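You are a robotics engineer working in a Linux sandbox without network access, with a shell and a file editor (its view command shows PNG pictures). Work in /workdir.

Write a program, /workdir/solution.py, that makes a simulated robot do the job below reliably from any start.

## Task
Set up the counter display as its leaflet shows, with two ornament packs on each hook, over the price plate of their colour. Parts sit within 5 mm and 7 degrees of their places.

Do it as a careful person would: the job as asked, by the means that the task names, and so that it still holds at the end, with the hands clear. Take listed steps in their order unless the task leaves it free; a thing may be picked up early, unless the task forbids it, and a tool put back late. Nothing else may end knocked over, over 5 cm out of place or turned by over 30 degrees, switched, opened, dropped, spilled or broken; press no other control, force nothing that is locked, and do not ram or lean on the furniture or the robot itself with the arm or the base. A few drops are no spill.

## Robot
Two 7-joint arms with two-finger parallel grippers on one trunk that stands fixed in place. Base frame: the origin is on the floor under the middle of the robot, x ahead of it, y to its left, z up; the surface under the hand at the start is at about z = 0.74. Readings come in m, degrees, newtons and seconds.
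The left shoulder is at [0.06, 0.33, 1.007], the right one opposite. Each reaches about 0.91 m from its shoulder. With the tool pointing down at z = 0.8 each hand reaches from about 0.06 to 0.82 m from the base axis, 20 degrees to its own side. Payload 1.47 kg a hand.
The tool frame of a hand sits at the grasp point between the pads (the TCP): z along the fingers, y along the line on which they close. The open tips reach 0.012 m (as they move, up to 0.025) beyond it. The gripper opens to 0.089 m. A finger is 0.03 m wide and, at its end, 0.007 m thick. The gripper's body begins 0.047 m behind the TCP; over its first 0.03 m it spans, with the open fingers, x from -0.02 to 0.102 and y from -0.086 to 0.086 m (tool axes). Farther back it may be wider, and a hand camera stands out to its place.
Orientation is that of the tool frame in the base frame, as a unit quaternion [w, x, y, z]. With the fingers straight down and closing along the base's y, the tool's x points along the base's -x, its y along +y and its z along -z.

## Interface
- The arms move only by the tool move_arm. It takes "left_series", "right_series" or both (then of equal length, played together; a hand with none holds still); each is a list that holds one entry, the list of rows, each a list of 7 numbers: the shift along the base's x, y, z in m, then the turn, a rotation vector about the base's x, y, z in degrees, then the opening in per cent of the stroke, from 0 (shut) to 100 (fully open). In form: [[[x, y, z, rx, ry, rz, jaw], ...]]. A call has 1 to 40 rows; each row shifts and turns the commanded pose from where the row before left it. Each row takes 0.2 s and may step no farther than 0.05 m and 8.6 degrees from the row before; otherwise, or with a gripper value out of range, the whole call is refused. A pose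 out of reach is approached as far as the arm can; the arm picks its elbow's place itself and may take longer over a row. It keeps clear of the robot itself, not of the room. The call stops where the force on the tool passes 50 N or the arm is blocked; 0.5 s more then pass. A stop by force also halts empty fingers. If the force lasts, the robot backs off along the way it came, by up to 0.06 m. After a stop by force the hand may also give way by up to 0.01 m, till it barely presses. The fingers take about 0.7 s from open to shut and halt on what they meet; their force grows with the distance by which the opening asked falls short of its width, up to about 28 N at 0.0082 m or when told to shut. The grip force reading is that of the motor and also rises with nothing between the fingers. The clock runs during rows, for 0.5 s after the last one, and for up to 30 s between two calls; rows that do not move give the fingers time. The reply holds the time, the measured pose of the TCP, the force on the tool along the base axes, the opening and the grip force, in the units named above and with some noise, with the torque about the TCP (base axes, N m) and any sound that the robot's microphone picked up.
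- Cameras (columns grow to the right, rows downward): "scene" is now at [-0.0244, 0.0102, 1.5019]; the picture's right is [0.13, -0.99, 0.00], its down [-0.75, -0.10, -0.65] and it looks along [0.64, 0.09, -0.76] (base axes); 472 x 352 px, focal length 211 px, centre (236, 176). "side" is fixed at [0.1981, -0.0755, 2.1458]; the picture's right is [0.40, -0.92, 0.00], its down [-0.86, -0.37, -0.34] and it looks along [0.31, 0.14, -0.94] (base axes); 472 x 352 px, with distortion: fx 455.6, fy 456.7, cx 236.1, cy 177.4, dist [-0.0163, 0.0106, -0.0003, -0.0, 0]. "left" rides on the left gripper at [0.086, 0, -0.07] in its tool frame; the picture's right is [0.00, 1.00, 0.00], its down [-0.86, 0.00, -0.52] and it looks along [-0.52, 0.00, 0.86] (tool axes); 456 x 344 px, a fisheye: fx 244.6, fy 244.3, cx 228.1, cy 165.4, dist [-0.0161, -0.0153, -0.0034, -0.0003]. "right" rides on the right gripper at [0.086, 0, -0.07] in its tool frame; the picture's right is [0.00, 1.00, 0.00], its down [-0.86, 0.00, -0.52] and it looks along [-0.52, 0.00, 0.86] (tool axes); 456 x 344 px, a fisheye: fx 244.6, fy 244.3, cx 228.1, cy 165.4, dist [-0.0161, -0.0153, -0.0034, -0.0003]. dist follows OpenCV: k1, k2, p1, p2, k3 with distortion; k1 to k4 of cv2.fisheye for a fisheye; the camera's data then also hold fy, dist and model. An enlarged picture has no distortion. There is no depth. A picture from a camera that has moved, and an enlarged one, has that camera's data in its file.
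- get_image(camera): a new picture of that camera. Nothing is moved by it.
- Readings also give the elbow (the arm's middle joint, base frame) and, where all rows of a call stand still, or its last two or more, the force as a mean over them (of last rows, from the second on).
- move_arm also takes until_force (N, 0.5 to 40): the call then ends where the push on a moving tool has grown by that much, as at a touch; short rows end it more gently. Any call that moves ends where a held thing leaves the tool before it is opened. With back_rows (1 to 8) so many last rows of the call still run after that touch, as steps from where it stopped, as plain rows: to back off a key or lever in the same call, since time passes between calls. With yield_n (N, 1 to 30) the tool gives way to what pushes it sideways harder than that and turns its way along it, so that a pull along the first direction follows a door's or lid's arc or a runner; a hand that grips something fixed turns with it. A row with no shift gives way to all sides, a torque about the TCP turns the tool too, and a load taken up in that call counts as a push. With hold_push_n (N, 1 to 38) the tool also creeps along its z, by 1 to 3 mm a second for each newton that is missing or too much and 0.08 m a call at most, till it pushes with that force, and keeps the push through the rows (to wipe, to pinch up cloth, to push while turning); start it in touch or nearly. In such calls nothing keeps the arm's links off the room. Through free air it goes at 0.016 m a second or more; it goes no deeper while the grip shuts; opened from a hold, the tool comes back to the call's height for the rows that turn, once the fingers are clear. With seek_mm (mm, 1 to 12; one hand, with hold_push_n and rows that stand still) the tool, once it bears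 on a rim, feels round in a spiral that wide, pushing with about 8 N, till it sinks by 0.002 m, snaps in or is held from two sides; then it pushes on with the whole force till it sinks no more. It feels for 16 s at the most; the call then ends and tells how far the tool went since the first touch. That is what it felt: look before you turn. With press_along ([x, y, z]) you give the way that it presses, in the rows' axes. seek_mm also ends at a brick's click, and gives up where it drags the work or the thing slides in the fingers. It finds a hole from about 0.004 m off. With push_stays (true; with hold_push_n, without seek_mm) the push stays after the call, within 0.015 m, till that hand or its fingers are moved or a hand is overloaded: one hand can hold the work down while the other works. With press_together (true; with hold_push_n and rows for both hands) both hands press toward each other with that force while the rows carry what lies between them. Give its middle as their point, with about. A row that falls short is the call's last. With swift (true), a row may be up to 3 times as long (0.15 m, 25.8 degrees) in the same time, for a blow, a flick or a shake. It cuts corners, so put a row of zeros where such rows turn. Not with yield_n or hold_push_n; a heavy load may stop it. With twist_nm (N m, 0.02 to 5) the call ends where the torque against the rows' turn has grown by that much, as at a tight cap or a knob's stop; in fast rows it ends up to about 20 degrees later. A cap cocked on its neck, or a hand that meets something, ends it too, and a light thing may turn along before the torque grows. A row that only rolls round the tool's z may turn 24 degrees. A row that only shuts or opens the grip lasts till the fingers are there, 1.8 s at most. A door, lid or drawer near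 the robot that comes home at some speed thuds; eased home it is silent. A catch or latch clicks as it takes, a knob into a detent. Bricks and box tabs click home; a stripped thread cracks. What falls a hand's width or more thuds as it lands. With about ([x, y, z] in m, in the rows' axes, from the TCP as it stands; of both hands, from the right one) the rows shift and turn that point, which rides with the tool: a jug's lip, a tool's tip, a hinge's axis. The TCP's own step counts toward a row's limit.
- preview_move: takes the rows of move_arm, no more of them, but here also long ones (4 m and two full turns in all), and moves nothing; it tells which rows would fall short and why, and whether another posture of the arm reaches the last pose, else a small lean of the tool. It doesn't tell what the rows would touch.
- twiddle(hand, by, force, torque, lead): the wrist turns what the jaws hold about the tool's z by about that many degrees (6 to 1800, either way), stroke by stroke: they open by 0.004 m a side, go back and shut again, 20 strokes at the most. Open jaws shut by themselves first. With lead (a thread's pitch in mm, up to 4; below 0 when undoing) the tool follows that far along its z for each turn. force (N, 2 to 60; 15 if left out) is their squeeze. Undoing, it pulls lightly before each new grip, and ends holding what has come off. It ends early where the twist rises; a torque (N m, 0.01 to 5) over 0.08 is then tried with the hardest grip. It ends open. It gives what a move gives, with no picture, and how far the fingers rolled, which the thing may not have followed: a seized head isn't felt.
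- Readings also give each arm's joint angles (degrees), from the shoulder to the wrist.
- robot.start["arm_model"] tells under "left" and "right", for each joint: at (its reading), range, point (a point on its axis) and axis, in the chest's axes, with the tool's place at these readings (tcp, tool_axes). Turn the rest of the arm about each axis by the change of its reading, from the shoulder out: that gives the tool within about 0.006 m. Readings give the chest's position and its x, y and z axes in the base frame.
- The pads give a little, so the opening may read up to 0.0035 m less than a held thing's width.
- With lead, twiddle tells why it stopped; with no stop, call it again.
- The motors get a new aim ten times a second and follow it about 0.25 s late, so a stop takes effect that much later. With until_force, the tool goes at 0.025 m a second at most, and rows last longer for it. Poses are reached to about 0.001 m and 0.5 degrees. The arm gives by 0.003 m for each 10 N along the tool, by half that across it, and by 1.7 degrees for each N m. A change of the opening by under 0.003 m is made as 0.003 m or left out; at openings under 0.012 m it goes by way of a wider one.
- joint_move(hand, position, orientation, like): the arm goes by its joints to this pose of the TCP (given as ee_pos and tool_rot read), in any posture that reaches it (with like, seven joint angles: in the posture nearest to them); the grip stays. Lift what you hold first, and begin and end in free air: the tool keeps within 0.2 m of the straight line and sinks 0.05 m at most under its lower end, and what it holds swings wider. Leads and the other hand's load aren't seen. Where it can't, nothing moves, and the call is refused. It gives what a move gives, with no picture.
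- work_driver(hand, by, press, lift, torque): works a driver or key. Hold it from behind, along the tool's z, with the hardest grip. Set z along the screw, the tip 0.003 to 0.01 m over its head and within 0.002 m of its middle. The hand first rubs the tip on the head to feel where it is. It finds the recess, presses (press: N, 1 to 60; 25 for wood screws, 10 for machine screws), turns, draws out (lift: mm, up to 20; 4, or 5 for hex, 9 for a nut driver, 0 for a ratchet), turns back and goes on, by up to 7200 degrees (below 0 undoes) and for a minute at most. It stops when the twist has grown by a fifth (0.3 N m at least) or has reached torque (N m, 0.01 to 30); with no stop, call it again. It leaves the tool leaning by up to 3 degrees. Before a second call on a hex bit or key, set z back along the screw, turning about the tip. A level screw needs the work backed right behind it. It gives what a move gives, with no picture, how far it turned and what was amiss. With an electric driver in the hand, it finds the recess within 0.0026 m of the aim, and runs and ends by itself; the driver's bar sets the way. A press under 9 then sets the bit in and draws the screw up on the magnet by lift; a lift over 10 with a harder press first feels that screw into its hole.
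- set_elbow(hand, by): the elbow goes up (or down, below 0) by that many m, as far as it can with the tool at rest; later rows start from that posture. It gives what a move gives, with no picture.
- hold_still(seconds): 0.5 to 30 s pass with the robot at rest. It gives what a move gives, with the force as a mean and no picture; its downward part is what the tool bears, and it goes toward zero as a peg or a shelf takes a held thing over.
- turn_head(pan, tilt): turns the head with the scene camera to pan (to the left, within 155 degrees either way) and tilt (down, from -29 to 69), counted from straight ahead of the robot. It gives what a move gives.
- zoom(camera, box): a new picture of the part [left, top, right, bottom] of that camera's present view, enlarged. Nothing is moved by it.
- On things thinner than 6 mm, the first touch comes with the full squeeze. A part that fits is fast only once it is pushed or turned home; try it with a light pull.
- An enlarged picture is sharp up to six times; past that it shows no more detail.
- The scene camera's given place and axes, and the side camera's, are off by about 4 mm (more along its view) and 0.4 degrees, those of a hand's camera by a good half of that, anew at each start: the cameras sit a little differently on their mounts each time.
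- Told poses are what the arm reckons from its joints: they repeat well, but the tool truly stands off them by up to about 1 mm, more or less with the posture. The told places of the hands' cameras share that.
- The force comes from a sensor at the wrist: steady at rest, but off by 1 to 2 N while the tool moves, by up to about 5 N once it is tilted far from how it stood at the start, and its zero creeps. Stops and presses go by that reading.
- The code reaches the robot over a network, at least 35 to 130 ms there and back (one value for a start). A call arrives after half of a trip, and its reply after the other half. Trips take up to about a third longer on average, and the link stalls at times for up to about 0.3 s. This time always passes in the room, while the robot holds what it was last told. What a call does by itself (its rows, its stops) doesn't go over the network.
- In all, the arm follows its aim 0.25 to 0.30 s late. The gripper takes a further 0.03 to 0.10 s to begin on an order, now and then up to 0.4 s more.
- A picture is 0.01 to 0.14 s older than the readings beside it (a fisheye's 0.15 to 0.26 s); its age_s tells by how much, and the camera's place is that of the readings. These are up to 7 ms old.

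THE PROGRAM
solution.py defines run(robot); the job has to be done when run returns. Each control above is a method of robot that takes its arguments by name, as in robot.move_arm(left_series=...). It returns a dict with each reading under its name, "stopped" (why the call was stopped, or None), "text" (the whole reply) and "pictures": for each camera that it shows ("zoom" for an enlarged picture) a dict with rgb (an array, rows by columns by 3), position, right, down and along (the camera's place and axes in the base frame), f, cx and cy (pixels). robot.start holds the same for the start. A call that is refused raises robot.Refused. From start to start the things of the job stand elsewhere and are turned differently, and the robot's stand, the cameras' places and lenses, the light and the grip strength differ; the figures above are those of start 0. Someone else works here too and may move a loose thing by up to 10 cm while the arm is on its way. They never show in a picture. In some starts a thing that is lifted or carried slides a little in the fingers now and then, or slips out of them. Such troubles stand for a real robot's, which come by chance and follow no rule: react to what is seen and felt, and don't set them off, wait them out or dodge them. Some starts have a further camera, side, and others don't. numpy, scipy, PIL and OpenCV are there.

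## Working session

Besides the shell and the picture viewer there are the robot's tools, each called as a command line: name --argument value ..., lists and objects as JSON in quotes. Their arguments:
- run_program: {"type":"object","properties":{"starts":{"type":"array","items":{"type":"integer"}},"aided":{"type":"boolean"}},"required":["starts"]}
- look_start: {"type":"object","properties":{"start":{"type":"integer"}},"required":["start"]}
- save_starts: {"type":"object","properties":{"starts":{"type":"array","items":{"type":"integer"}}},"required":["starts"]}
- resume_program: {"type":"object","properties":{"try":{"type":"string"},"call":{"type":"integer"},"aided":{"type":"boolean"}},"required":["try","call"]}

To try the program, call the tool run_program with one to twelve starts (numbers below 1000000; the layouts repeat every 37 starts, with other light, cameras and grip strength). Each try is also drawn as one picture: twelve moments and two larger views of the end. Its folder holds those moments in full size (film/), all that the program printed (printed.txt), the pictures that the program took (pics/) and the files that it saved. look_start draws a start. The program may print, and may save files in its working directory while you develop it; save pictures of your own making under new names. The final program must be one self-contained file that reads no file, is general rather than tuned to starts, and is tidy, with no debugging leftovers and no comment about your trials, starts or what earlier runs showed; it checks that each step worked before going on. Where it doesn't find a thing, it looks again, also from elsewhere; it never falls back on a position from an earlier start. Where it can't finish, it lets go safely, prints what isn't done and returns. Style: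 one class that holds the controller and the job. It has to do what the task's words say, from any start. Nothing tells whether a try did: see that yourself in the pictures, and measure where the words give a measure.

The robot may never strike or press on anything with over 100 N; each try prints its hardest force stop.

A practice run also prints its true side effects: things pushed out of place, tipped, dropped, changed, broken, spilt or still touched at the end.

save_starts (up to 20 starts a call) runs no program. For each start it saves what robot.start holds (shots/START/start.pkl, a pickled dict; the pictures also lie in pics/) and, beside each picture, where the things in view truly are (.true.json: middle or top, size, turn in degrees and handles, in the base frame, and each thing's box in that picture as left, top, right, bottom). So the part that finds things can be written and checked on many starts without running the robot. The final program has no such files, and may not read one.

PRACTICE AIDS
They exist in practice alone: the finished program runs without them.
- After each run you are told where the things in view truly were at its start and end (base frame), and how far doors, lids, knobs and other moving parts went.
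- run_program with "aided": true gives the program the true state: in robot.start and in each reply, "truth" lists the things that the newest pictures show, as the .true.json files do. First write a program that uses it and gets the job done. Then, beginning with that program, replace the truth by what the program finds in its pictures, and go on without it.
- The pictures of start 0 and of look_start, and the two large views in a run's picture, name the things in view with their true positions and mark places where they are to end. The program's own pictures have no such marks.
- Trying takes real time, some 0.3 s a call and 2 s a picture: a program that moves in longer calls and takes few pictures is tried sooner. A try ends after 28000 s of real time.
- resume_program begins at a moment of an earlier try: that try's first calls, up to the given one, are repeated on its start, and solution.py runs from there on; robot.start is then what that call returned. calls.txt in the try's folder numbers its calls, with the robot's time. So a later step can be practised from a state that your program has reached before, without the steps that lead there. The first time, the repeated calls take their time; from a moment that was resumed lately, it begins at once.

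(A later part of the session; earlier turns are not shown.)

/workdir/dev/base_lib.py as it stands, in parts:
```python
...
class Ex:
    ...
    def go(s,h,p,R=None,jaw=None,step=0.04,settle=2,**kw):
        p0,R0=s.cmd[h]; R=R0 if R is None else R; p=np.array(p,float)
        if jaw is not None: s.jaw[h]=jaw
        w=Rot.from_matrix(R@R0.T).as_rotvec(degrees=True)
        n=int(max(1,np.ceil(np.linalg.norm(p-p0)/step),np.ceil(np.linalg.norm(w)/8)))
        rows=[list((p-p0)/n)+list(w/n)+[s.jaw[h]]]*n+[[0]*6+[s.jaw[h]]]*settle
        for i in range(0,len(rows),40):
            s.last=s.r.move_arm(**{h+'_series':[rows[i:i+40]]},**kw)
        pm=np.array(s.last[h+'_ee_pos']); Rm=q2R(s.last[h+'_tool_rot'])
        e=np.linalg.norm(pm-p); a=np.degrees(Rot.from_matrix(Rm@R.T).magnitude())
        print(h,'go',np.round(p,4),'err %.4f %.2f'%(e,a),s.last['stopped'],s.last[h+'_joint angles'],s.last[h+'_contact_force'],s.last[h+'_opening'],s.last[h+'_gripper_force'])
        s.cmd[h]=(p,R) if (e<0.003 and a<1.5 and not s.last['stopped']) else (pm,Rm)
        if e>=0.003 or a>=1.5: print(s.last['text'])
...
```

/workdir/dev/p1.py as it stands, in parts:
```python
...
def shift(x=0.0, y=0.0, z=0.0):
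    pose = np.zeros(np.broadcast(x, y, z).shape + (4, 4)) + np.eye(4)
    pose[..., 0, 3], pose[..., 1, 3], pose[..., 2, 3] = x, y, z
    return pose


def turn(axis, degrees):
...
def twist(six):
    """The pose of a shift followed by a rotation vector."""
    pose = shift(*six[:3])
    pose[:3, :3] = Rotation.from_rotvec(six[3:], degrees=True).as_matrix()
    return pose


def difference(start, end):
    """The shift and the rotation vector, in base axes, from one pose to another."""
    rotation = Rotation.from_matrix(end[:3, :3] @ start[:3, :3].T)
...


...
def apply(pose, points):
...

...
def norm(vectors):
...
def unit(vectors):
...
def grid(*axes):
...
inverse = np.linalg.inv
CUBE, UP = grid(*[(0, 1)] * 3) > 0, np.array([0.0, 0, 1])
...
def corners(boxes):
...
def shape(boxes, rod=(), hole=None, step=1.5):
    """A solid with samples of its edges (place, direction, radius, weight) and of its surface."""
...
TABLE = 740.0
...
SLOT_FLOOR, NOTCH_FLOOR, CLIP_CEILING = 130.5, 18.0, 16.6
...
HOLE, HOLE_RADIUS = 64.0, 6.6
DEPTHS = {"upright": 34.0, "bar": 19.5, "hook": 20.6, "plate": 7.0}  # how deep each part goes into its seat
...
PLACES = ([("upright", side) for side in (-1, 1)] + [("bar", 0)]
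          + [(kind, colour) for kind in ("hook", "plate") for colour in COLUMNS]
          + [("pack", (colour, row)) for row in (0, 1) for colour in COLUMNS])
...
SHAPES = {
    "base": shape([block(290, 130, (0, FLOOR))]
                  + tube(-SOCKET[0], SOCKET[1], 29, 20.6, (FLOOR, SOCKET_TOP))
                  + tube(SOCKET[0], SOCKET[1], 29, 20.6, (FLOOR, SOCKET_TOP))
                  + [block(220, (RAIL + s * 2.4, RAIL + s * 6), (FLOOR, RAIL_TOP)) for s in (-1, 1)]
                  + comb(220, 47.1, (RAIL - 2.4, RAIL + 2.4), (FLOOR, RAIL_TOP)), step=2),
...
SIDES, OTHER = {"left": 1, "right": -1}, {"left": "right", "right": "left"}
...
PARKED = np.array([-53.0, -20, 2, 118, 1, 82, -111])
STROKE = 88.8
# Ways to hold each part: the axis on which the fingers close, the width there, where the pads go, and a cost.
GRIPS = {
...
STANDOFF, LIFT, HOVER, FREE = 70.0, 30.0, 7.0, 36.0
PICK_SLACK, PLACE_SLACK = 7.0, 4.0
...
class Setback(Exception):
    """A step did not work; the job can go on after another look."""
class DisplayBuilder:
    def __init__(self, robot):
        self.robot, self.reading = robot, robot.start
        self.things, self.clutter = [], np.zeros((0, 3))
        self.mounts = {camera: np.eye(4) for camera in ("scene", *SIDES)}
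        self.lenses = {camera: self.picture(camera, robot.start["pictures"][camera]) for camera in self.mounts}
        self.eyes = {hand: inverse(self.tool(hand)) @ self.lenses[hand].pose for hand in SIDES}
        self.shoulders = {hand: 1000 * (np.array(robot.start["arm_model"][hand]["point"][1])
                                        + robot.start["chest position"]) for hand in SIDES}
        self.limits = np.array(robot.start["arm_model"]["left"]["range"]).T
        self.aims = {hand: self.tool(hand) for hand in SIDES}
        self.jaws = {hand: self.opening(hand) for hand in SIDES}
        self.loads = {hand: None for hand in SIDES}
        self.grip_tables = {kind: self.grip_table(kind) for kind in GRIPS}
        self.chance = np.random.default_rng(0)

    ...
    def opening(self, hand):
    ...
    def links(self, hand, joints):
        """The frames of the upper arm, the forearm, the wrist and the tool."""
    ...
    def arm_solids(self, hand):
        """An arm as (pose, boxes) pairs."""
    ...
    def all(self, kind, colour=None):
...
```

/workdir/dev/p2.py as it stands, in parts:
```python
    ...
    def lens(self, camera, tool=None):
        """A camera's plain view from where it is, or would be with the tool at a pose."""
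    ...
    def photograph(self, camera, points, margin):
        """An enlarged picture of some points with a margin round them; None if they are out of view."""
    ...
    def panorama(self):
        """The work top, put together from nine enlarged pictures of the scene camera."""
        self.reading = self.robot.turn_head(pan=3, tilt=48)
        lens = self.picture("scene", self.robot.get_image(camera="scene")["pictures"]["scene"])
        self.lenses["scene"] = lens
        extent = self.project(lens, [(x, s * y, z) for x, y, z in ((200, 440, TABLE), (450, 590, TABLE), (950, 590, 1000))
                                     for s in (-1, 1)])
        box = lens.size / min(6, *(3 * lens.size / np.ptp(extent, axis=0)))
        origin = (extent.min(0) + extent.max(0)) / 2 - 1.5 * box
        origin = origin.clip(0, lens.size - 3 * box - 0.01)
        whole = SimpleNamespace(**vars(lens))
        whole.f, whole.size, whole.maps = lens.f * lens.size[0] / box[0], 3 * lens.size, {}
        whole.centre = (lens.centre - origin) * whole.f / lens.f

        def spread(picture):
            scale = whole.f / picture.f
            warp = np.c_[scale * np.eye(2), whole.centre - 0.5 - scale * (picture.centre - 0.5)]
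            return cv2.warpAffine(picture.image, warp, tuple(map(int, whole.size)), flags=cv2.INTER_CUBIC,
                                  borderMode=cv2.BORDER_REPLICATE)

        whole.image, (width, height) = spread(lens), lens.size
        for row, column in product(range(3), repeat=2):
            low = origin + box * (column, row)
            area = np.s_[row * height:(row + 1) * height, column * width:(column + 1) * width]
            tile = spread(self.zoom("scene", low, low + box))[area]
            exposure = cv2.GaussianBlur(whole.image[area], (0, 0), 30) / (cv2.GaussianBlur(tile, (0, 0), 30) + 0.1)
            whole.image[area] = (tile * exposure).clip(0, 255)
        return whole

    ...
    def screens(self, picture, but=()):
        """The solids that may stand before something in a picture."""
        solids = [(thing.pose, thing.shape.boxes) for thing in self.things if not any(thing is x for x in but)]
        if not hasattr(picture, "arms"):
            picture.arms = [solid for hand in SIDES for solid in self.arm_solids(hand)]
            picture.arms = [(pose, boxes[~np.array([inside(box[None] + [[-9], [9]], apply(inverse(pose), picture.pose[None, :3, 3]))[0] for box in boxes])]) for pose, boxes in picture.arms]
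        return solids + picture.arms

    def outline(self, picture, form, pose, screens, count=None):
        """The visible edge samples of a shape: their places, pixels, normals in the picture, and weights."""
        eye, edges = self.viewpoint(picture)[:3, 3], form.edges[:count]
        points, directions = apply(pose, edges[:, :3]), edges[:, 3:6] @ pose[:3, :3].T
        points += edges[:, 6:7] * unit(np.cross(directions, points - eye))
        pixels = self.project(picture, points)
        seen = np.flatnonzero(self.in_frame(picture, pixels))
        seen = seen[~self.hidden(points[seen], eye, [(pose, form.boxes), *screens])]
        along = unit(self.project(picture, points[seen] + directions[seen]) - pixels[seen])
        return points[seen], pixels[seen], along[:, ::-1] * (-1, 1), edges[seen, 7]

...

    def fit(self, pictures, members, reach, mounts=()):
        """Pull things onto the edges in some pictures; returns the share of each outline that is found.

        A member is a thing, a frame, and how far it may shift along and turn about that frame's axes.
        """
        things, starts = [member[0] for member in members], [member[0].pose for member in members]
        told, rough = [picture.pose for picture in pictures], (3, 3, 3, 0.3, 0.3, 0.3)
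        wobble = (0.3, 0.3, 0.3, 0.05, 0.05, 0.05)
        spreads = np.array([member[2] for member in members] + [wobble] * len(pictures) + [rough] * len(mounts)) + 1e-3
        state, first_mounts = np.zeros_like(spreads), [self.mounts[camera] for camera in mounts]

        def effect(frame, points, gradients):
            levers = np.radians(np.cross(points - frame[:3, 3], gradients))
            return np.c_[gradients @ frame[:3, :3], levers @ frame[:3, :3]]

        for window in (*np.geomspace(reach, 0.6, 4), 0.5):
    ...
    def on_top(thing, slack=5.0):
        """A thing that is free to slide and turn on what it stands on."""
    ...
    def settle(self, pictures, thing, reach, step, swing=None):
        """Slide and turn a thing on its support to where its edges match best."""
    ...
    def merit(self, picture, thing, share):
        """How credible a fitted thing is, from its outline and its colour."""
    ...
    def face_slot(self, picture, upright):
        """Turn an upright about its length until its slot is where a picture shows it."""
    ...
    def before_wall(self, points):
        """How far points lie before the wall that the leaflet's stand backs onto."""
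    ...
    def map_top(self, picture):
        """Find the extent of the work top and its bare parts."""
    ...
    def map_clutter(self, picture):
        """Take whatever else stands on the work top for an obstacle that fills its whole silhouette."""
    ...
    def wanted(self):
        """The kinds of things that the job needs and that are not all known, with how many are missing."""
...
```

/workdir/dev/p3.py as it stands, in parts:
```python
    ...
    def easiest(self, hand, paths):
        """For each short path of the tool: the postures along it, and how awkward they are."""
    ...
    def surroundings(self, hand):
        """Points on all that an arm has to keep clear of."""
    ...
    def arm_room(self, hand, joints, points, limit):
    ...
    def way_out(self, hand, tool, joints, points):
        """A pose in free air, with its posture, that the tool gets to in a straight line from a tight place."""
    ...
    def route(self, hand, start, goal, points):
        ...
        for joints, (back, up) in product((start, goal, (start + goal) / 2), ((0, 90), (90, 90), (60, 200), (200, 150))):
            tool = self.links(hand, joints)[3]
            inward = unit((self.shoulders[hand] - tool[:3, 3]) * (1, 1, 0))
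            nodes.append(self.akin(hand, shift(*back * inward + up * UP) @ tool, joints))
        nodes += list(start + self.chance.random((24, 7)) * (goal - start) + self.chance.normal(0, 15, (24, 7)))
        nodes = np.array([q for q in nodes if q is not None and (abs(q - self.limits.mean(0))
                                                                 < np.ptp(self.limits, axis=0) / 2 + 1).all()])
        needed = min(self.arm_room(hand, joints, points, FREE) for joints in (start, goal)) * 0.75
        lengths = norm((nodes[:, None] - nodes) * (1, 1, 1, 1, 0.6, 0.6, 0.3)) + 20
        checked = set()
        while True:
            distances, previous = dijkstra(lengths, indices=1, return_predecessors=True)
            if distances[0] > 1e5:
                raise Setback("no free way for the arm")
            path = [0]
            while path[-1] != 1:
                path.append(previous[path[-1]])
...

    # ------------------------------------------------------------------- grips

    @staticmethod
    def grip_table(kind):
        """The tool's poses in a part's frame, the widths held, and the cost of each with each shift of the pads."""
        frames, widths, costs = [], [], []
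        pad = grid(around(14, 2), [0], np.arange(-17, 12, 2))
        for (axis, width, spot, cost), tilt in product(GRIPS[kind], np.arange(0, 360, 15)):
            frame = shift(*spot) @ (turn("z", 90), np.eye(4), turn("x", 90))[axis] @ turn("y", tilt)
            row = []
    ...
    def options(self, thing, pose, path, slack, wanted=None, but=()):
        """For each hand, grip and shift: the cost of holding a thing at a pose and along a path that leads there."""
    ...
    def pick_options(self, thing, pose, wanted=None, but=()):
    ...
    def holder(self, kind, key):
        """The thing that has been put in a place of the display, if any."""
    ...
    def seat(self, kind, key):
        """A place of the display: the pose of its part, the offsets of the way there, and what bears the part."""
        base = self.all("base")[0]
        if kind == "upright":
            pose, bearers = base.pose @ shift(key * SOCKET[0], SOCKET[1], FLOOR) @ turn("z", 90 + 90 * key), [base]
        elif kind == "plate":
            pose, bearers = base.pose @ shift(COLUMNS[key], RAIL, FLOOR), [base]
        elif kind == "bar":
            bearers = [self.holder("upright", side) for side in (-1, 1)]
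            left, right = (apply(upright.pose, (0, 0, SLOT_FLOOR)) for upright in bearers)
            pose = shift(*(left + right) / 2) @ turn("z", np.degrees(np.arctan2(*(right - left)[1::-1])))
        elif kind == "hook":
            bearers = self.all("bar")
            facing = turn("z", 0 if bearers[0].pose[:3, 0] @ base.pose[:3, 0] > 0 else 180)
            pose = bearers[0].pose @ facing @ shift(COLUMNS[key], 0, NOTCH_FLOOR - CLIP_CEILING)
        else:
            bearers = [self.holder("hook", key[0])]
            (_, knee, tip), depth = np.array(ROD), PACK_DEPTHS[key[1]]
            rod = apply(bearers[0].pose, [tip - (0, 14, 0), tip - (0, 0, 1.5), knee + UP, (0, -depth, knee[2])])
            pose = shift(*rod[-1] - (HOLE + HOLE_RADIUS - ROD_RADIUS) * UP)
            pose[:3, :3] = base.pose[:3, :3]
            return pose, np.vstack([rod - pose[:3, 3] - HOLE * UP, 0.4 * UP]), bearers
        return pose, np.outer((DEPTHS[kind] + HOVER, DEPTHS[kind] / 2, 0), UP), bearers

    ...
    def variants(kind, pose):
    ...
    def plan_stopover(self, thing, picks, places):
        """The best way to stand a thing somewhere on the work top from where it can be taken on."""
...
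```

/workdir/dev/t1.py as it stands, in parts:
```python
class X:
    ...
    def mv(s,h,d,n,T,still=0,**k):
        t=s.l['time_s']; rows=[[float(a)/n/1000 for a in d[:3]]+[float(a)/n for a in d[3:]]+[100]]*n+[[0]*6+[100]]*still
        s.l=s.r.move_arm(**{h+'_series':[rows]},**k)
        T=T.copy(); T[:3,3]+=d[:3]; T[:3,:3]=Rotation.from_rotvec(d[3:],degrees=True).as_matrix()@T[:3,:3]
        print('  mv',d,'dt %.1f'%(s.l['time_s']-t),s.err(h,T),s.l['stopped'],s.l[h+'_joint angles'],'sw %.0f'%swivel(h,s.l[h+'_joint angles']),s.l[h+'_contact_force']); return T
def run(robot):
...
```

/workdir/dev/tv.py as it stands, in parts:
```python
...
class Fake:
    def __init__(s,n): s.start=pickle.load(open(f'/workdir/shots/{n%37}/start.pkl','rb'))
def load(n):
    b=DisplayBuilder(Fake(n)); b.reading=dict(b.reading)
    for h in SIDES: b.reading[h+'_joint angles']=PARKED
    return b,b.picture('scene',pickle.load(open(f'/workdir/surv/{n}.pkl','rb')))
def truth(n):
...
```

```bash
cd /workdir/dev; python3 - <<'E'
s=open('p3.py').read()
s=s.replace('bearers = self.all("bar")\n','bearers = [self.holder("bar", 0)]\n')
s=s.replace('''    # ------------------------------------------------------------------- grips
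''','''    def vantage(self, hand, groups, others=(), distances=(220, 290, 370)):
        """A pose and posture from which a hand sees some groups of points, and otherwise than some other eyes do."""
        middle = np.mean([group.mean(0) for group in groups], 0)
        azimuth, elevation, distance = grid(np.arange(0, 360, 15), np.arange(15, 85, 13), distances).T
        views = shift(*middle) @ turn("z", azimuth) @ turn("y", 90 + elevation) @ shift(z=-distance)
        near = (norm(views[:, :3, 3] - self.shoulders[hand]) < 800) & (self.before_wall(views[:, :3, 3]) > 120)
        views, costs = views[near], distance[near] / 150
        solids = [(thing.pose, thing.shape.boxes) for thing in self.things] + self.arm_solids(OTHER[hand])
        for group in groups:
            group = group[self.chance.permutation(len(group))[:30]]
            hidden = self.hidden(np.tile(group, (len(views), 1)), np.repeat(views[:, :3, 3], len(group), 0), solids)
            costs -= 3 * np.log(1.03 - hidden.reshape(len(views), -1).mean(1)) / len(groups) ** 0.5
        for eye in others:
            costs += 3 * (views[:, :3, 2] @ unit(middle - eye)) ** 2
        holds = turn("z", np.arange(0, 360, 60)) @ turn("y", 15) @ shift(*-self.eyes[hand][:3, 3])
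        points, best = self.surroundings(hand), (np.inf, None, None)
        for batch in np.array_split(costs.argsort(), 12):
            if not len(batch) or costs[batch[0]] + 1 > best[0]:
                break
            tools = (views[batch, None] @ holds).reshape(-1, 4, 4)
            joints, effort = self.easiest(hand, tools[:, None])
            total = np.repeat(costs[batch], len(holds)) + 0.5 * effort + norm(joints[:, 0] - self.joints(hand)) / 400
            for k in total.argsort():
                if total[k] < best[0] and self.arm_room(hand, joints[k, 0], points, 55) > 54:
                    best = total[k], tools[k], joints[k, 0]
        return best[1:]

    # ------------------------------------------------------------------- grips
''')
open('p3.py','w').write(s)
s=open('p2.py').read()
old=s[s.index('        solids = [(thing.pose, thing.shape.boxes) for thing in self.things if not any(thing is x'):s.index('    def outline(')]
s=s.replace(old,'''        solids = [(thing.pose, thing.shape.boxes) for thing in self.things if not any(thing is x for x in but)]
        return solids + picture.arms

''')
s=s.replace('''    @staticmethod
    def picture(camera, data):
        pose = shift(*1000 * np.array(data["position"]))
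        pose[:3, :3] = Rotation.from_matrix(np.c_[data["right"], data["down"], data["along"]]).as_matrix()
        return SimpleNamespace(camera=camera, pose=pose, f=data["f"], centre=np.array([data["cx"], data["cy"]]),
                               size=np.array(data["rgb"].shape[1::-1]), maps={}, white=None,
''','''    def picture(self, camera, data):
        pose = shift(*1000 * np.array(data["position"]))
        pose[:3, :3] = Rotation.from_matrix(np.c_[data["right"], data["down"], data["along"]]).as_matrix()
        arms = [(frame, boxes[:-3] if hand == camera else boxes) for hand in SIDES
                for frame, boxes in self.arm_solids(hand)[3 if hand == camera else 0:]]
        return SimpleNamespace(camera=camera, pose=pose, f=data["f"], centre=np.array([data["cx"], data["cy"]]),
                               size=np.array(data["rgb"].shape[1::-1]), maps={}, arms=arms,
''')
s=s.replace('self.reading = self.robot.turn_head(pan=3, tilt=48)','self.note(self.robot.turn_head(pan=3, tilt=48))')
s=s.replace("def fit(self, pictures, members, reach, mounts=()):","def fit(self, pictures, members, reach, mounts=(), play=0.3):")
s=s.replace("wobble = (0.3, 0.3, 0.3, 0.05, 0.05, 0.05)","wobble = (play, play, play, 0.05, 0.05, 0.05)")
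open('p2.py','w').write(s)
s=open('p1.py').read()
a=s.index('        self.mounts = {'); b=s.index('        self.shoulders'); c=s.index('        self.limits')
s=s[:a]+s[b:c]+s[a:b]+s[c:]
open('p1.py','w').write(s)
s=open('tv.py').read()
s=s.replace("    for h in SIDES: b.reading[h+'_joint angles']=PARKED\n","    park(b)\n").replace("def load(n):","""def setq(b,h,q):
    b.reading[h+'_joint angles']=q; T=b.links(h,np.array(q))[3]; b.reading[h+'_ee_pos']=T[:3,3]/1000; b.reading[h+'_tool_rot']=np.roll(Rotation.from_matrix(T[:3,:3]).as_quat(),1)
def park(b):
    for h in SIDES: setq(b,h,PARKED)
def load(n):""")
open('tv.py','w').write(s)
E
cat > p4.py <<'E'

    # ------------------------------------------------------------------ moving

    def note(self, reply):
        """Take in a reply; what the hands hold goes with them."""
        self.reading = reply
        for hand, load in self.loads.items():
            if load:
                load.pose = self.tool(hand) @ load.grip
        return reply["stopped"]

    def glide(self, hand, poses, step=25.0, **options):
        """Move the tool in straight lines through some poses; tells why it stopped short, if it did."""
        rows, aim = [], self.aims[hand]
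        for pose in poses:
            move = difference(aim, pose)
            count = int(max(norm(move[:3]), 4 * norm(move[3:])) / step) + 1
            rows += [[*move[:3] / 1000 / count, *move[3:] / count, 100 * self.jaws[hand] / STROKE]] * count
            aim = pose
        for first in range(0, len(rows), 40):
            series = {hand + "_series": [np.array(rows[first:first + 40]).tolist()]}
            stopped = self.note(self.robot.move_arm(**series, **options))
            if stopped:
                break
        missed = norm(difference(self.tool(hand), aim)) > 2.5
        self.aims[hand] = self.tool(hand) if stopped or missed else aim
        self.check_load(hand)
        return stopped or ("out of reach" if missed else None)

    def go(self, hand, *poses, **options):
        """Move the tool where nothing should be in its way."""
        stopped = self.glide(hand, poses, **options)
        if stopped:
            raise Setback(f"the {hand} arm stopped: {stopped}")

    def grip(self, hand, opening):
        self.jaws[hand] = float(np.clip(opening, 0, STROKE))
        rows = [[0, 0, 0, 0, 0, 0, 100 * self.jaws[hand] / STROKE]] * 2
        self.note(self.robot.move_arm(**{hand + "_series": [rows]}))

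    def holds(self, hand, width):
        return abs(self.opening(hand) - width + 1) < 3 and self.opening(hand) > self.jaws[hand] + 0.7

    def check_load(self, hand):
        load = self.loads[hand]
        if load and not self.holds(hand, load.width):
            self.loads[hand] = None
            self.things = [thing for thing in self.things if thing is not load]
            raise Setback(f"the {load.kind} slipped out of the {hand} hand")

    def swing(self, hand, joints):
        tool = self.links(hand, joints)[3]
        try:
            stopped = self.note(self.robot.joint_move(
                hand=hand, position=(tool[:3, 3] / 1000).tolist(), like=joints.tolist(),
                orientation=np.roll(Rotation.from_matrix(tool[:3, :3]).as_quat(), 1).tolist()))
        except self.robot.Refused:
            between = np.linspace(self.joints(hand), joints, 8)[1:]
            return self.go(hand, *self.links(hand, between)[3])
        self.aims[hand] = self.tool(hand)
        self.check_load(hand)
        if stopped:
            raise Setback(f"the {hand} arm stopped: {stopped}")

    def travel(self, hand, goal, joints):
        """Take the tool round all obstacles to a pose, with the arm in a posture."""
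        points = self.surroundings(hand)
        gate, start = self.way_out(hand, self.tool(hand), self.joints(hand), points)
        route = self.route(hand, start, self.way_out(hand, goal, joints, points)[1], points)
        if norm(difference(self.tool(hand), gate)) > 1:
            self.go(hand, gate, step=15)
        for a, b in zip(route, route[1:]):
            for posture in np.linspace(a, b, int(norm((b - a) * JOINT_WEIGHTS) / 70) + 2)[1:]:
                self.swing(hand, posture)
        if norm(difference(self.tool(hand), goal)) > 2:
            self.go(hand, goal, step=10, until_force=10)

    def park(self, hand):
        if abs(self.joints(hand) - PARKED).max() > 15:
            self.travel(hand, self.links(hand, PARKED)[3], PARKED)

    def observe(self, hand, groups, others=(), **options):
        """Bring a hand's camera to where it sees some groups of points; tells whether it could."""
        tool, joints = self.vantage(hand, groups, others, **options)
        if tool is None:
            return False
        if self.jaws[hand] < 60:
            self.clear(hand)
            self.grip(hand, 70)
        self.travel(hand, tool, joints)
        self.note(self.robot.hold_still(seconds=0.5))
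        return True

    def clear(self, hand):
        """Take a hand out of a tight place."""
        gate = self.way_out(hand, self.tool(hand), self.joints(hand), self.surroundings(hand))[0]
        if norm(difference(self.tool(hand), gate)) > 1:
            self.go(hand, gate, step=15)

    # --------------------------------------------------------- getting to know

    def get_bearings(self):
        """Find the work top and the base, and learn from the base how the cameras truly sit."""
        for hand in SIDES:
            self.swing(hand, PARKED)
        panorama = self.panorama()
        self.find(panorama, "leaflet", "white", 1, lambda spots: spots[:, 0] > 450)
        self.map_top(panorama)
        self.find(panorama, "base", "white", 1, self.over_top)
        leaflet, base = self.things
        self.clutter = grid(np.arange(150, 1050, 25), np.arange(-620, 680, 25), [TABLE + 160])
        pictures = []
        for hand in SIDES:
            eyes = []
            for _ in range(3):
                if self.observe(hand, [apply(base.pose, base.shape.cloud)], eyes, distances=(290, 340, 400)):
                    pictures.append(self.photograph(hand, apply(base.pose, corners(base.shape.boxes)), 25))
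                    eyes.append(pictures[-1].pose[:3, 3])
            self.park(hand)
        self.settle(pictures, base, 24, 2)
        for reach in (5, 1.5):
            self.fit(pictures, [self.on_top(base)], reach, mounts=tuple(SIDES))
        self.sight_scene(panorama, base)
        self.settle([panorama], leaflet, 20, 2)
        self.map_top(panorama)
        self.search(panorama, False)
        self.map_clutter(panorama)

    def sight_scene(self, panorama, base):
        """Correct the scene camera's mount so that it shows the base where that truly is."""
        true = base.pose
        self.settle([panorama], base, 24, 2)
        seen, camera = apply(inverse(panorama.pose), [base.pose[:3, 3], true[:3, 3]])
        self.mounts["scene"] = twist(np.r_[0, 0, 0, np.degrees(np.cross(unit(camera), unit(seen)))]).T
        base.pose = true
        for reach in (5, 2):
            self.fit([panorama], [self.on_top(base, 0)], reach, mounts=("scene",))

    # -------------------------------------------------------- handling a part

    def look_at(self, hand, thing):
        """Measure a loose thing with the camera of the hand that is about to take it."""
        picture = self.photograph(hand, apply(thing.pose, corners(thing.shape.bulk)), 22)
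        self.settle([picture], thing, 15, 1.5, swing=12)
        if self.merit(picture, thing, self.fit([picture], [self.on_top(thing, 3)], 2)[0]) < 0.5:
            self.things = [other for other in self.things if other is not thing]
            raise Setback(f"the {thing.kind} is not where it was")
        if thing.kind == "upright":
            self.face_slot(picture, thing)

    def pick(self, plan):
        hand, thing = plan.hand, plan.thing
        self.park(OTHER[hand])
        self.clear(hand)
        self.grip(hand, plan.width + 2 * PICK_SLACK)
        tool = thing.pose @ plan.frame
        stations = np.array([tool, shift(z=LIFT) @ tool, tool @ shift(z=-STANDOFF)])
        self.travel(hand, stations[2], self.easiest(hand, stations[None])[0][0, 2])
        self.look_at(hand, thing)
        tool = thing.pose @ plan.frame
        self.go(hand, tool @ shift(z=-STANDOFF + 15), tool, step=6, until_force=5)
        self.grip(hand, plan.width - 3 if thing.kind == "pack" else 0)
        if not self.holds(hand, plan.width):
            self.grip(hand, plan.width + 2 * PICK_SLACK)
            self.go(hand, tool @ shift(z=-STANDOFF), step=10)
            raise Setback(f"the {hand} hand missed the {thing.kind}")
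        thing.grip, thing.width, self.loads[hand] = inverse(self.tool(hand)) @ thing.pose, plan.width, thing
        thing.grip[1, 3] = inverse(plan.frame)[1, 3]
        self.go(hand, shift(z=LIFT) @ tool, step=5)

    def bring(self, hand, target, path):
        """Carry a load to the start of its way into a place."""
        tool = target @ inverse(self.loads[hand].grip)
        stations = np.array([tool, shift(*path[0]) @ tool, tool @ shift(z=-STANDOFF)])
        joints, cost = self.easiest(hand, stations[None])
        if np.isinf(cost[0]):
            raise Setback("the place is out of reach with this grip")
        self.travel(hand, stations[1], joints[0, 1])

    def let_go(self, hand):
        load, self.loads[hand] = self.loads[hand], None
        self.grip(hand, max(14, load.width + 2 * PLACE_SLACK))
        self.go(hand, self.aims[hand] @ shift(z=-STANDOFF), step=6, until_force=8)

    def stand(self, hand, target):
        """Stand a load on the work top."""
        load = self.loads[hand]
        self.bring(hand, target, [15 * UP])
        self.glide(hand, [shift(z=-3) @ target @ inverse(load.grip)], step=2, until_force=2.5)
        self.let_go(hand)
        load.pose = target

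    @staticmethod
    def play_of(thing):
        """A placed thing with the freedom that it has in its place."""
        pivot, play = {"base": (0, (2, 2, 0.1, 0.02, 0.02, 0.6)),
                       "upright": (17, (0.5, 0.5, 0.2, 0.8, 0.8, 1.5)),
                       "bar": (10, (1.5, 1.5, 0.4, 1.5, 0.2, 0.5)),
                       "hook": (CLIP_CEILING, (2, 1.5, 0.5, 4, 2, 3)),
                       "plate": (0, (1, 1, 0.5, 5, 1, 1.5)),
                       "pack": (HOLE + HOLE_RADIUS, (2, 3, 2, 4, 4, 8))}[thing.kind]
        return thing, thing.pose @ shift(z=pivot), play

    def joins(self, load, bearers):
        """Where a load will meet what bears it: for each joint, the points of both that tell most."""
        spots = {"upright": [(0, 0, 0)], "bar": [(-128, 0, 0), (128, 0, 0)], "hook": [(0, 0, 0)],
                 "plate": [(0, 0, 0)], "pack": [(0, 0, HOLE)]}[load.kind]
        clouds = [apply(load.pose, load.shape.edges[:, :3]),
                  np.vstack([apply(thing.pose, thing.shape.edges[:, :3]) for thing in bearers])]
        radius = 95 if load.kind == "pack" else 32
        return [[cloud[norm(cloud - spot) < radius] for cloud in clouds] for spot in apply(load.pose, spots)]

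    def measure(self, hand, bearers, cameras):
        """Measure a load against what is to bear it."""
        load, tool = self.loads[hand], self.tool(hand)
        pictures = [self.photograph(camera, np.vstack(join), 10)
                    for join, camera in product(self.joins(load, bearers), cameras)]
        pictures = [picture for picture in pictures if picture]
        members = [(load, tool, (3, 0.6, 3, 0.5, 3, 0.5))] + [self.play_of(thing) for thing in bearers]
        shares = self.fit(pictures, members, 3, play=0.7)
        load.grip = inverse(tool) @ load.pose
        return shares

    def aim(self, hand, kind, key, variant, offset):
        """The tool's pose that has its load at an offset from its place."""
        target = self.variants(kind, self.seat(kind, key)[0])[variant]
        return shift(*offset) @ target @ inverse(self.loads[hand].grip)

    def insert(self, hand, kind, key, variant):
        seated, depth = self.aim(hand, kind, key, variant, (0, 0, 0)), DEPTHS[kind]
        axes = self.seat(kind, key)[0][:3, :2]
        for attempt in range(25):
            aside = axes @ self.chance.normal(0, 0.45 if attempt else 0, 2)
            self.go(hand, shift(*aside + (depth + 2) * UP) @ seated, step=4)
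            self.glide(hand, [shift(*aside - 1.5 * UP) @ seated], step=1.5, until_force=2.5)
            left = self.tool(hand)[2, 3] - seated[2, 3]
            if left < 1.5:
                return
            self.go(hand, shift(z=depth + 2 - left) @ self.aims[hand], step=4)
        raise Setback(f"the {kind} does not go in")

    def install(self, plan, key):
        """Bring the part that a hand holds into its place, and see that it sits there."""
        hand, thing, kind = plan.hand, plan.thing, plan.thing.kind
        _, path, bearers = self.seat(kind, key)
        self.bring(hand, plan.target, path)
        groups = [group for join in self.joins(thing, bearers) for group in join]
        own = self.lens(hand).pose[:3, 3]
        cameras = [hand, OTHER[hand] if self.observe(OTHER[hand], groups, [own]) else "scene"]
        for _ in range(3):
            self.measure(hand, bearers, cameras)
            path = self.seat(kind, key)[1]
            hover = self.aim(hand, kind, key, plan.variant, path[0])
            if norm(difference(self.tool(hand), hover)) < 2.5:
                break
            self.go(hand, hover, step=4, until_force=5)
            self.note(self.robot.hold_still(seconds=0.5))
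        if kind == "pack":
            self.go(hand, *[self.aim(hand, kind, key, plan.variant, step) for step in path], step=3, until_force=3)
        else:
            self.insert(hand, kind, key, plan.variant)
        self.let_go(hand)
        thing.place = key
        pictures = [self.photograph(camera, apply(thing.pose, corners(thing.shape.bulk)), 12) for camera in cameras]
        self.fit([picture for picture in pictures if picture], [self.play_of(part) for part in (thing, *bearers)], 3)

    # --------------------------------------------------------------------- job

    def loose(self, kind, key):
        colour = key if kind == "plate" else key[0] if kind == "pack" else None
        return [thing for thing in self.all(kind, colour) if thing.place is None]

    def fill(self, kind, key):
        parts = self.loose(kind, key)
        if not parts:
            raise Setback(f"no {kind} is found")
        pose, path, _ = self.seat(kind, key)
        targets = self.variants(kind, pose)
        picks = [self.pick_options(part, part.pose) for part in parts]
        plan = min((self.plan(part, costs, targets, path) for part, costs in zip(parts, picks)),
                   key=lambda option: option.cost)
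        if plan.cost > 9:
            k = np.argmin([costs.min() for costs in picks])
            places = [self.options(parts[k], target, path, PLACE_SLACK) for target in targets]
            stopover = self.plan_stopover(parts[k], picks[k], places)
            if stopover.cost < plan.cost:
                self.pick(stopover)
                return self.stand(stopover.hand, stopover.target)
        if np.isinf(plan.cost):
            raise Setback(f"no way to bring the {kind} to its place")
        self.pick(plan)
        self.install(plan, key)

    def run(self):
        self.get_bearings()
        for kind, key in PLACES:
            while not self.holder(kind, key):
                self.fill(kind, key)
        for hand in SIDES:
            self.park(hand)


def run(robot):
    DisplayBuilder(robot).run()
E
python3 - <<'E'
s=open('/workdir/dev/p1.py').read()
s=s.replace('STROKE = 88.8\n','JOINT_WEIGHTS = (1, 1, 1, 1, 0.6, 0.6, 0.3)\nSTROKE = 88.8\n')
open('/workdir/dev/p1.py','w').write(s)
s=open('/workdir/dev/p3.py').read()
s=s.replace('* (1, 1, 1, 1, 0.6, 0.6, 0.3))','* JOINT_WEIGHTS)')
open('/workdir/dev/p3.py','w').write(s)
E
cat > dbg.py <<'E'


import pickle, time, traceback
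np.set_printoptions(suppress=True, precision=2, linewidth=200)
LOG = []
def log(*a):
    LOG.append(' '.join(str(x) for x in a))
    open('log.txt', 'w').write('\n'.join(LOG) + '\n')
def yaw_(T): return np.degrees(np.arctan2(T[1, 0], T[0, 0]))
class Spy:
    def __init__(s, r): s.r = r; s.start = r.start; s.Refused = r.Refused; s.n = 0; s.pics = 0
    def __getattr__(s, name):
        def f(**k):
            try: rep = getattr(s.r, name)(**k)
            except s.r.Refused as e:
                s.n += 1; log('  REFUSED', name, str(e)[:150]); raise
            s.n += 1; s.pics += name in ('zoom', 'get_image')
            return rep
        return f
class Debug(DisplayBuilder):
    shot = 0
    def overlay(self, pics, things, tag):
        ims = []
        for p in pics:
            im = cv2.resize(p.image[:, :, ::-1].clip(0, 255).astype('u1'), None, fx=1, fy=1)
            for th in things:
                for u in self.outline(p, th.shape, th.pose, self.screens(p, [th]))[1]:
                    cv2.circle(im, tuple(((u - .5) * 16).astype(int)), 8, (255, 0, 255), -1, cv2.LINE_AA, 4)
            ims.append(im)
        if ims:
            h = max(i.shape[0] for i in ims); self.shot += 1
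            cv2.imwrite('o%03d_%s.jpg' % (self.shot, tag), np.hstack([np.pad(i, ((0, h - i.shape[0]), (0, 0), (0, 0))) for i in ims]))
    def fit(self, pictures, members, reach, **k):
        before = [m[0].pose for m in members]
        r = super().fit(pictures, members, reach, **k)
        if not self.quiet:
            self.overlay(pictures, [m[0] for m in members], members[0][0].kind)
            log('  fit o%d' % self.shot, ' ; '.join('%s %.2f/%.2f %s' % (m[0].kind, s, m[0].seen, np.round(difference(np.eye(4), inverse(b) @ m[0].pose), 1)) for m, s, b in zip(members, r, before)))
            if k.get('mounts'): log('  mounts', [(c, difference(np.eye(4), self.mounts[c])) for c in k['mounts']])
        return r
    quiet = False
    def find(self, picture, *a, **k):
        q, self.quiet = self.quiet, True
        try: return super().find(picture, *a, **k)
        finally: self.quiet = q
    def search(self, picture, *a, **k):
        super().search(picture, *a, **k); self.overlay([picture], self.things, 'search'); log('search o%d missing' % self.shot, self.wanted())
    def glide(self, hand, poses, **k):
        n = self.robot.n
        r = super().glide(hand, poses, **k)
        if VERBOSE or r: log('   #%d glide' % self.robot.n, hand[0], 'err', difference(poses[-1], self.tool(hand)), 'F', self.reading[hand + '_contact_force'], str(r)[:60] if r else '')
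        return r
    def grip(self, hand, opening):
        super().grip(hand, opening)
        if VERBOSE or opening < 45 and opening != 14: log('   #%d grip' % self.robot.n, hand[0], opening, self.opening(hand), self.reading[hand + '_gripper_force'])
    def swing(self, hand, joints):
        super().swing(hand, joints)
        if abs(self.joints(hand) - joints).max() > 12: log('   swing off', hand[0], np.round(joints), np.round(self.joints(hand)))
    def state(self):
        d = {k: v for k, v in vars(self).items() if k not in ('robot', 'reading', 'grip_tables', 'lenses', 'debug')}
        d['things'] = [{k: v for k, v in vars(t).items() if k != 'shape'} for t in self.things]
        d['loads'] = {h: next((i for i, t in enumerate(self.things) if t is l), None) for h, l in self.loads.items()}
        return d
    def restore(self, d):
        vars(self).update(d)
        self.things = [SimpleNamespace(**t, shape=SHAPES[t['kind']]) for t in d['things']]
        self.loads = {h: None if i is None else self.things[i] for h, i in d['loads'].items()}
    def fill(self, kind, key):
        pickle.dump(self.state(), open('state%04d.pkl' % self.robot.n, 'wb'))
        log('== #%d t%.0f cpu%.0f real%.0f' % (self.robot.n, self.reading['time_s'], time.process_time(), time.time() - T0), kind, key)
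        if STOP and (kind, key) == STOP: raise KeyboardInterrupt
        return super().fill(kind, key)
    def pick(self, plan):
        T = plan.thing.pose @ plan.frame
        log(' pick', plan.hand, plan.thing.kind, np.round(plan.thing.pose[:3, 3]), 'w', plan.width, 'tilt %.0f cost %.1f' % (np.degrees(np.arccos(-T[2, 2])), plan.cost), 'tcp', np.round(plan.frame[:3, 3]))
        return super().pick(plan)
    def get_bearings(self):
        if RESUME:
            import base64, zlib
            self.restore(pickle.loads(zlib.decompress(base64.b64decode(RESUME)))); self.robot.n = RESUME_AT
        else: super().get_bearings()
def run(robot):
    global T0
    T0 = time.time(); spy = Spy(robot); b = Debug(spy)
    try: b.run()
    except KeyboardInterrupt: pass
    except Exception: log(traceback.format_exc()[-900:]); print(traceback.format_exc()[-300:])
    log('END #%d pics %d t%.0f cpu%.0f real%.0f' % (spy.n, spy.pics, b.reading['time_s'], time.process_time(), time.time() - T0))
    for t in b.things: log('  ', t.kind, t.colour, t.place, np.round(apply(t.pose, t.shape.middle), 1), round(yaw_(t.pose), 1))
    print(LOG[-len(b.things) - 1])
E
cat > mk.py <<'E'
import sys,zlib,base64
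a=dict(x.split('=',1) for x in sys.argv[1:] if '=' in x)
s=''.join(open(f'/workdir/dev/p{i}.py').read() for i in(1,2,3,4))
if 'final' not in sys.argv:
    s+=open('/workdir/dev/dbg.py').read()
    r=a.get('resume')
    s+='VERBOSE=%s\nSTOP=%s\nRESUME=%r\nRESUME_AT=%s\n'%(a.get('v','0'),a.get('stop','None'),r and base64.b64encode(zlib.compress(open(r,'rb').read())),r and int(r[-8:-4]))
    if 'extra' in a: s+=open(a['extra']).read()
open('/workdir/solution.py','w').write(s); compile(s,'s','exec'); print(len(s.splitlines()),'lines')
E
python3 mk.py v=1 "stop=('bar',0)"; python3 -c "
exec(open('tv.py').read().split('if __name__')[0])
b=DisplayBuilder(Fake(0)); print(b.links('left',PARKED)[3].round(1))"
```

```text
1439 lines
[[   0.5   -0.9    0.   299.4]
 [  -0.9   -0.5   -0.   618.8]
 [   0.    -0.    -1.  1082.5]
 [   0.     0.     0.     1. ]]
```

run_program --starts '[0]'

```text
start 0: the program ran to its end; ended at 179 s after 130 calls; force stops 0; side effects: stand upright is still touched; picture: runs/010_start0/film.png
truly, at the start (base frame, m): display base middle [0.648, 0.062, 0.763], turned -64.0 degrees; slotted upright middle [0.705, 0.427, 0.82], turned -85.0 degrees; slotted upright middle [0.71, 0.357, 0.82], turned 95.0 degrees; notched crossbar middle [0.48, 0.122, 0.755], turned -92.0 degrees; bar hook middle [0.695, 0.489, 0.755], turned 80.0 degrees; snowflake ornament pack middle [0.827, -0.113, 0.778], turned 155.0 degrees; snowflake ornament pack middle [0.451, -0.103, 0.778], turned 127.0 degrees; price plate middle [0.623, 0.385, 0.76], turned -85.0 degrees; bar hook middle [0.427, 0.26, 0.755], turned -179.0 degrees; penguin ornament pack middle [0.879, -0.194, 0.778], turned -78.0 degrees; penguin ornament pack middle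 [0.644, -0.236, 0.778], turned -140.0 degrees; price plate middle [0.663, 0.388, 0.76], turned -85.0 degrees; bar hook middle [0.772, 0.462, 0.755], turned 14.0 degrees; star ornament pack middle [0.464, -0.192, 0.778], turned -77.0 degrees; star ornament pack middle [0.638, -0.159, 0.778], turned 75.0 degrees; price plate middle [0.583, 0.382, 0.76], turned -85.0 degrees
truly, at the end (base frame, m): display base middle [0.648, 0.062, 0.763], turned -64.0 degrees; slotted upright middle [0.705, 0.427, 0.82], turned -85.0 degrees; slotted upright middle [0.631, 0.197, 0.863], turned -64.0 degrees; notched crossbar middle [0.48, 0.122, 0.755], turned -92.0 degrees; bar hook middle [0.695, 0.489, 0.755], turned 80.0 degrees; snowflake ornament pack middle [0.827, -0.113, 0.778], turned 155.0 degrees; snowflake ornament pack middle [0.451, -0.103, 0.778], turned 127.0 degrees; price plate middle [0.623, 0.385, 0.76], turned -85.0 degrees; bar hook middle [0.427, 0.26, 0.755], turned -179.0 degrees; penguin ornament pack middle [0.879, -0.194, 0.778], turned -78.0 degrees; penguin ornament pack middle [0.644, -0.236, 0.778], turned -140.0 degrees; price plate middle [0.663, 0.388, 0.76], turned -85.0 degrees; bar hook middle [0.772, 0.462, 0.755], turned 14.0 degrees; star ornament pack middle [0.464, -0.192, 0.778], turned -77.0 degrees; star ornament pack middle [0.638, -0.159, 0.778], turned 75.0 degrees; price plate middle [0.583, 0.382, 0.76], turned -85.0 degrees
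~~~~~~~~~~~~^^^^^^^^^^^
  File "solution.py", line 1302, in install
    self.insert(hand, kind, key, plan.variant)
    ~~~~~~~~~~~^^^^^^^^^^^^^^^^^^^^^^^^^^^^^^^
  File "solution.py", line 1281, in insert
    raise Setback(f"the {kind} does not go in")
<run_path>.Setback: the upright does not go in

END #130 pics 19 t179 cpu22 real214
```

```bash
cd /workdir/runs/010_start0; ls | head -40; cut -c1-210 log.txt | head -60
```

```text
calls.txt
film
film.png
log.txt
o001_base.jpg
o002_base.jpg
o003_base.jpg
o004_base.jpg
o005_search.jpg
o006_upright.jpg
o007_upright.jpg
pics
printed.txt
solution.py
state0039.pkl
  fit o1 base 0.81/4.13 [-0.4  0.2 -0.  -0.   0.  -0. ]
  mounts [('left', array([-2.23, -2.96, -2.34, -0.51,  0.05,  0.13])), ('right', array([-0.42,  1.35,  0.55, -0.09,  0.01, -0.22]))]
  fit o2 base 0.82/4.13 [ 0.   0.  -0.  -0.   0.   0.1]
  mounts [('left', array([-2.59, -3.22, -2.2 , -0.56,  0.12,  0.08])), ('right', array([-0.73,  1.32,  0.54, -0.09,  0.07, -0.27]))]
  fit o3 base 0.89/0.80 [ 0. -0.  0. -0. -0. -0.]
  mounts [('scene', array([10.09,  5.8 ,  7.13,  0.55, -0.08, -0.32]))]
  fit o4 base 0.87/0.80 [ 0. -0.  0. -0. -0. -0.]
  mounts [('scene', array([14.05,  6.21,  7.17,  0.58, -0.31, -0.31]))]
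search o5 missing []
== #39 t59 cpu20 real69 upright -1
 pick left upright [712. 356. 745.] w 20 tilt 0 cost 1.8 tcp [ -0.  -0. 138.]
   #40 grip l 34.0 33.9 0.0
  fit o6 upright 0.95/0.48 [ 0.6 -0.3 -0.  -0.   0.  -0. ]
   #45 glide l err [-0.   -1.29 -1.09  0.24 -0.22  0.17] F [-0.1, -0.1, 0.0] 
   #46 grip l 0 20.1 28.0
   #47 glide l err [ 0.3  -0.99 -0.49  0.24 -0.22  0.17] F [0.0, 0.2, -0.9] 
   #48 glide l err [ 0.27 -0.93 -1.2   0.    0.    0.  ] F [-0.2, -0.1, -0.9] 
   #50 glide l err [-0.71  0.21  0.2   0.08 -0.17 -0.39] F [0.0, 0.0, -0.7] 
  fit o7 upright 0.64/0.38 [ 0.8  1.1 -0.6 -0.3 -0.3 -0.1] ; base 0.80/0.24 [-1.2  0.9 -0.  -0.  -0.   0.2]
   #56 glide l err [-0.04  0.56  0.37  0.15  0.37  0.02] F [-0.1, 0.0, -0.9] 
   #57 glide l err [ 0.16  0.46 35.07  0.15  0.37  0.02] F [0.0, -0.1, 0.2] stopped in row 5 (left hand): the force on the tool changed 
   #58 glide l err [-0.2   0.1  -0.23  0.    0.    0.  ] F [-0.2, 0.1, -0.6] 
   #59 glide l err [-0.69 -0.06 -0.62  0.11  0.01  0.02] F [-0.2, 0.2, -1.0] 
   #60 glide l err [-0.49 -0.06 34.88  0.11  0.01  0.02] F [-0.1, 0.1, -0.4] stopped in row 5 (left hand): the force on the tool changed 
   #61 glide l err [-0.2  -0.2   0.17  0.    0.    0.  ] F [-0.2, -0.3, -1.0] 
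   #62 glide l err [-0.37 -0.    0.27  0.11  0.01 -0.09] F [0.0, 0.2, -1.0] 
   #63 glide l err [ 0.03 -0.2  35.07 -0.31 -0.2  -0.09] F [0.0, -0.1, -0.1] stopped in row 4 (left hand): the force on the tool changed 
   #64 glide l err [-0.1  -0.1  -0.33 -0.14  0.09 -0.  ] F [0.1, -0.1, -0.9] 
   #65 glide l err [ 0.3   0.25 -0.53  0.11  0.01 -0.09] F [0.1, -0.1, -1.2] 
   #66 glide l err [ 0.5   0.05 34.67  0.14 -0.1  -0.09] F [0.1, 0.0, 0.0] stopped in row 5 (left hand): the force on the tool changed 
   #67 glide l err [-0.2   0.    0.27  0.    0.    0.  ] F [-0.2, 0.0, -0.6] 
   #68 glide l err [-0.73 -0.26 -0.03  0.14 -0.1  -0.09] F [-0.4, 0.4, -0.7] 
   #69 glide l err [-0.43 -0.06 34.87  0.14 -0.1   0.02] F [0.1, 0.1, -0.1] stopped in row 5 (left hand): the force on the tool changed 
   #70 glide l err [ 0.    0.1   0.27 -0.03  0.11 -0.11] F [0.0, 0.2, -0.6] 
   #71 glide l err [ 0.51  0.68  0.08  0.14 -0.1  -0.09] F [0.1, 0.1, -0.9] 
   #72 glide l err [-0.19  0.48 35.18  0.11  0.01 -0.09] F [0.2, 0.0, -0.1] stopped in row 5 (left hand): the force on the tool changed 
   #73 glide l err [-0.3   0.6  -0.43 -0.47  0.01  0.11] F [0.0, 0.1, -0.9] 
   #74 glide l err [-0.04 -0.64 -0.52 -0.36  0.02 -0.09] F [0.0, -0.3, -0.9] 
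   #75 glide l err [ 0.16 -0.54 35.08 -0.36  0.02 -0.09] F [0.0, 0.1, -0.1] stopped in row 5 (left hand): the force on the tool changed 
   #76 glide l err [-0.2   0.1  -0.63  0.    0.    0.  ] F [-0.1, -0.1, -1.2] 
   #77 glide l err [-0.05  0.15 -0.23  0.22  0.04 -0.09] F [-0.1, 0.2, -0.9] 
   #78 glide l err [ 0.15  0.65 34.97  0.11  0.01 -0.09] F [-0.1, 0.1, -0.3] stopped in row 5 (left hand): the force on the tool changed 
   #79 glide l err [-0.3   0.   -0.63  0.11  0.03  0.  ] F [0.0, 0.3, -1.0] 
   #80 glide l err [-0.61  0.17 -0.33  0.22  0.04 -0.09] F [-0.1, 0.1, -0.7] 
   #81 glide l err [-0.01 -0.83 34.87  0.22  0.04 -0.09] F [-0.1, 0.0, -0.1] stopped in row 5 (left hand): the force on the tool changed 
   #82 glide l err [0.   0.1  0.47 0.   0.   0.  ] F [-0.3, 0.2, -0.6] 
   #83 glide l err [ 0.3   0.59 -0.03 -0.36  0.02  0.38] F [0.3, -0.1, -0.5] 
   #84 glide l err [ 0.    0.69 34.87 -0.36  0.02  0.38] F [0.2, 0.2, -0.4] stopped in row 5 (left hand): the force on the tool changed 
   #85 glide l err [-0.2   0.2  -0.63  0.    0.    0.  ] F [-0.5, 0.3, -1.0] 
   #86 glide l err [-0.49 -0.7   0.37  0.2   0.15 -0.09] F [0.1, 0.1, -0.9] 
   #87 glide l err [-0.49 -0.5  34.87  0.09  0.12 -0.09] F [-0.2, 0.2, 0.1] stopped in row 5 (left hand): the force on the tool changed 
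   #88 glide l err [-0.2   0.1   0.07  0.11  0.03 -0.  ] F [-0.1, 0.0, -0.6] 
   #89 glide l err [-0.31 -0.06 -0.03  0.2   0.15 -0.09] F [0.0, 0.0, -0.5] 
   #90 glide l err [ 0.19  0.44 34.97  0.11  0.01 -0.09] F [0.2, 0.0, -0.2] stopped in row 5 (left hand): the force on the tool changed 
   #91 glide l err [ 0.   -0.1  -0.73  0.09  0.14  0.  ] F [-0.6, 0.2, -1.1] 
   #92 glide l err [-0.13 -0.52 -0.53  0.2   0.15 -0.09] F [-0.1, 0.3, -0.8] 
   #93 glide l err [ 0.07 -0.62 35.07  0.09  0.12 -0.09] F [0.1, 0.1, -0.5] stopped in row 5 (left hand): the force on the tool changed 
   #94 glide l err [-0.3   0.2  -0.73  0.11  0.03 -0.  ] F [0.0, 0.1, -1.3] 
   #95 glide l err [ 0.35  1.06 -0.63 -0.36  0.02  0.49] F [-0.2, -0.1, -1.2] 
   #96 glide l err [ 0.35  0.66 34.77 -0.36  0.02  0.38] F [-0.1, -0.1, 0.1] stopped in row 5 (left hand): the force on the tool changed 
```

```bash
cd /workdir/runs/010_start0; tail -22 log.txt | cut -c1-100 | grep -v glide | head -8; python3 -c "
import cv2,numpy as np
a=cv2.imread('o007_upright.jpg'); b=cv2.imread('o002_base.jpg')
a=cv2.resize(a,None,fx=1.5,fy=1.5); b=np.vstack([b[:,:1368],b[:,1368:]])
cv2.imwrite('/workdir/v/a.png',np.vstack([a,b]))"; ls pics | tail -3
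```

```text
<run_path>.Setback: the upright does not go in

END #130 pics 19 t179 cpu22 real214
   leaflet white None [888.4 142.7 868.9] -91.5
   base white None [649.3  62.9 763. ] -64.0
   rack wood None [647.8 384.7 752.5] -84.9
   rest wood None [480.8 119.9 745.5] 87.8
   pack blue None [ 451.5 -104.8  778. ] 127.7
068_zoom.png
069_zoom.json
069_zoom.png
```

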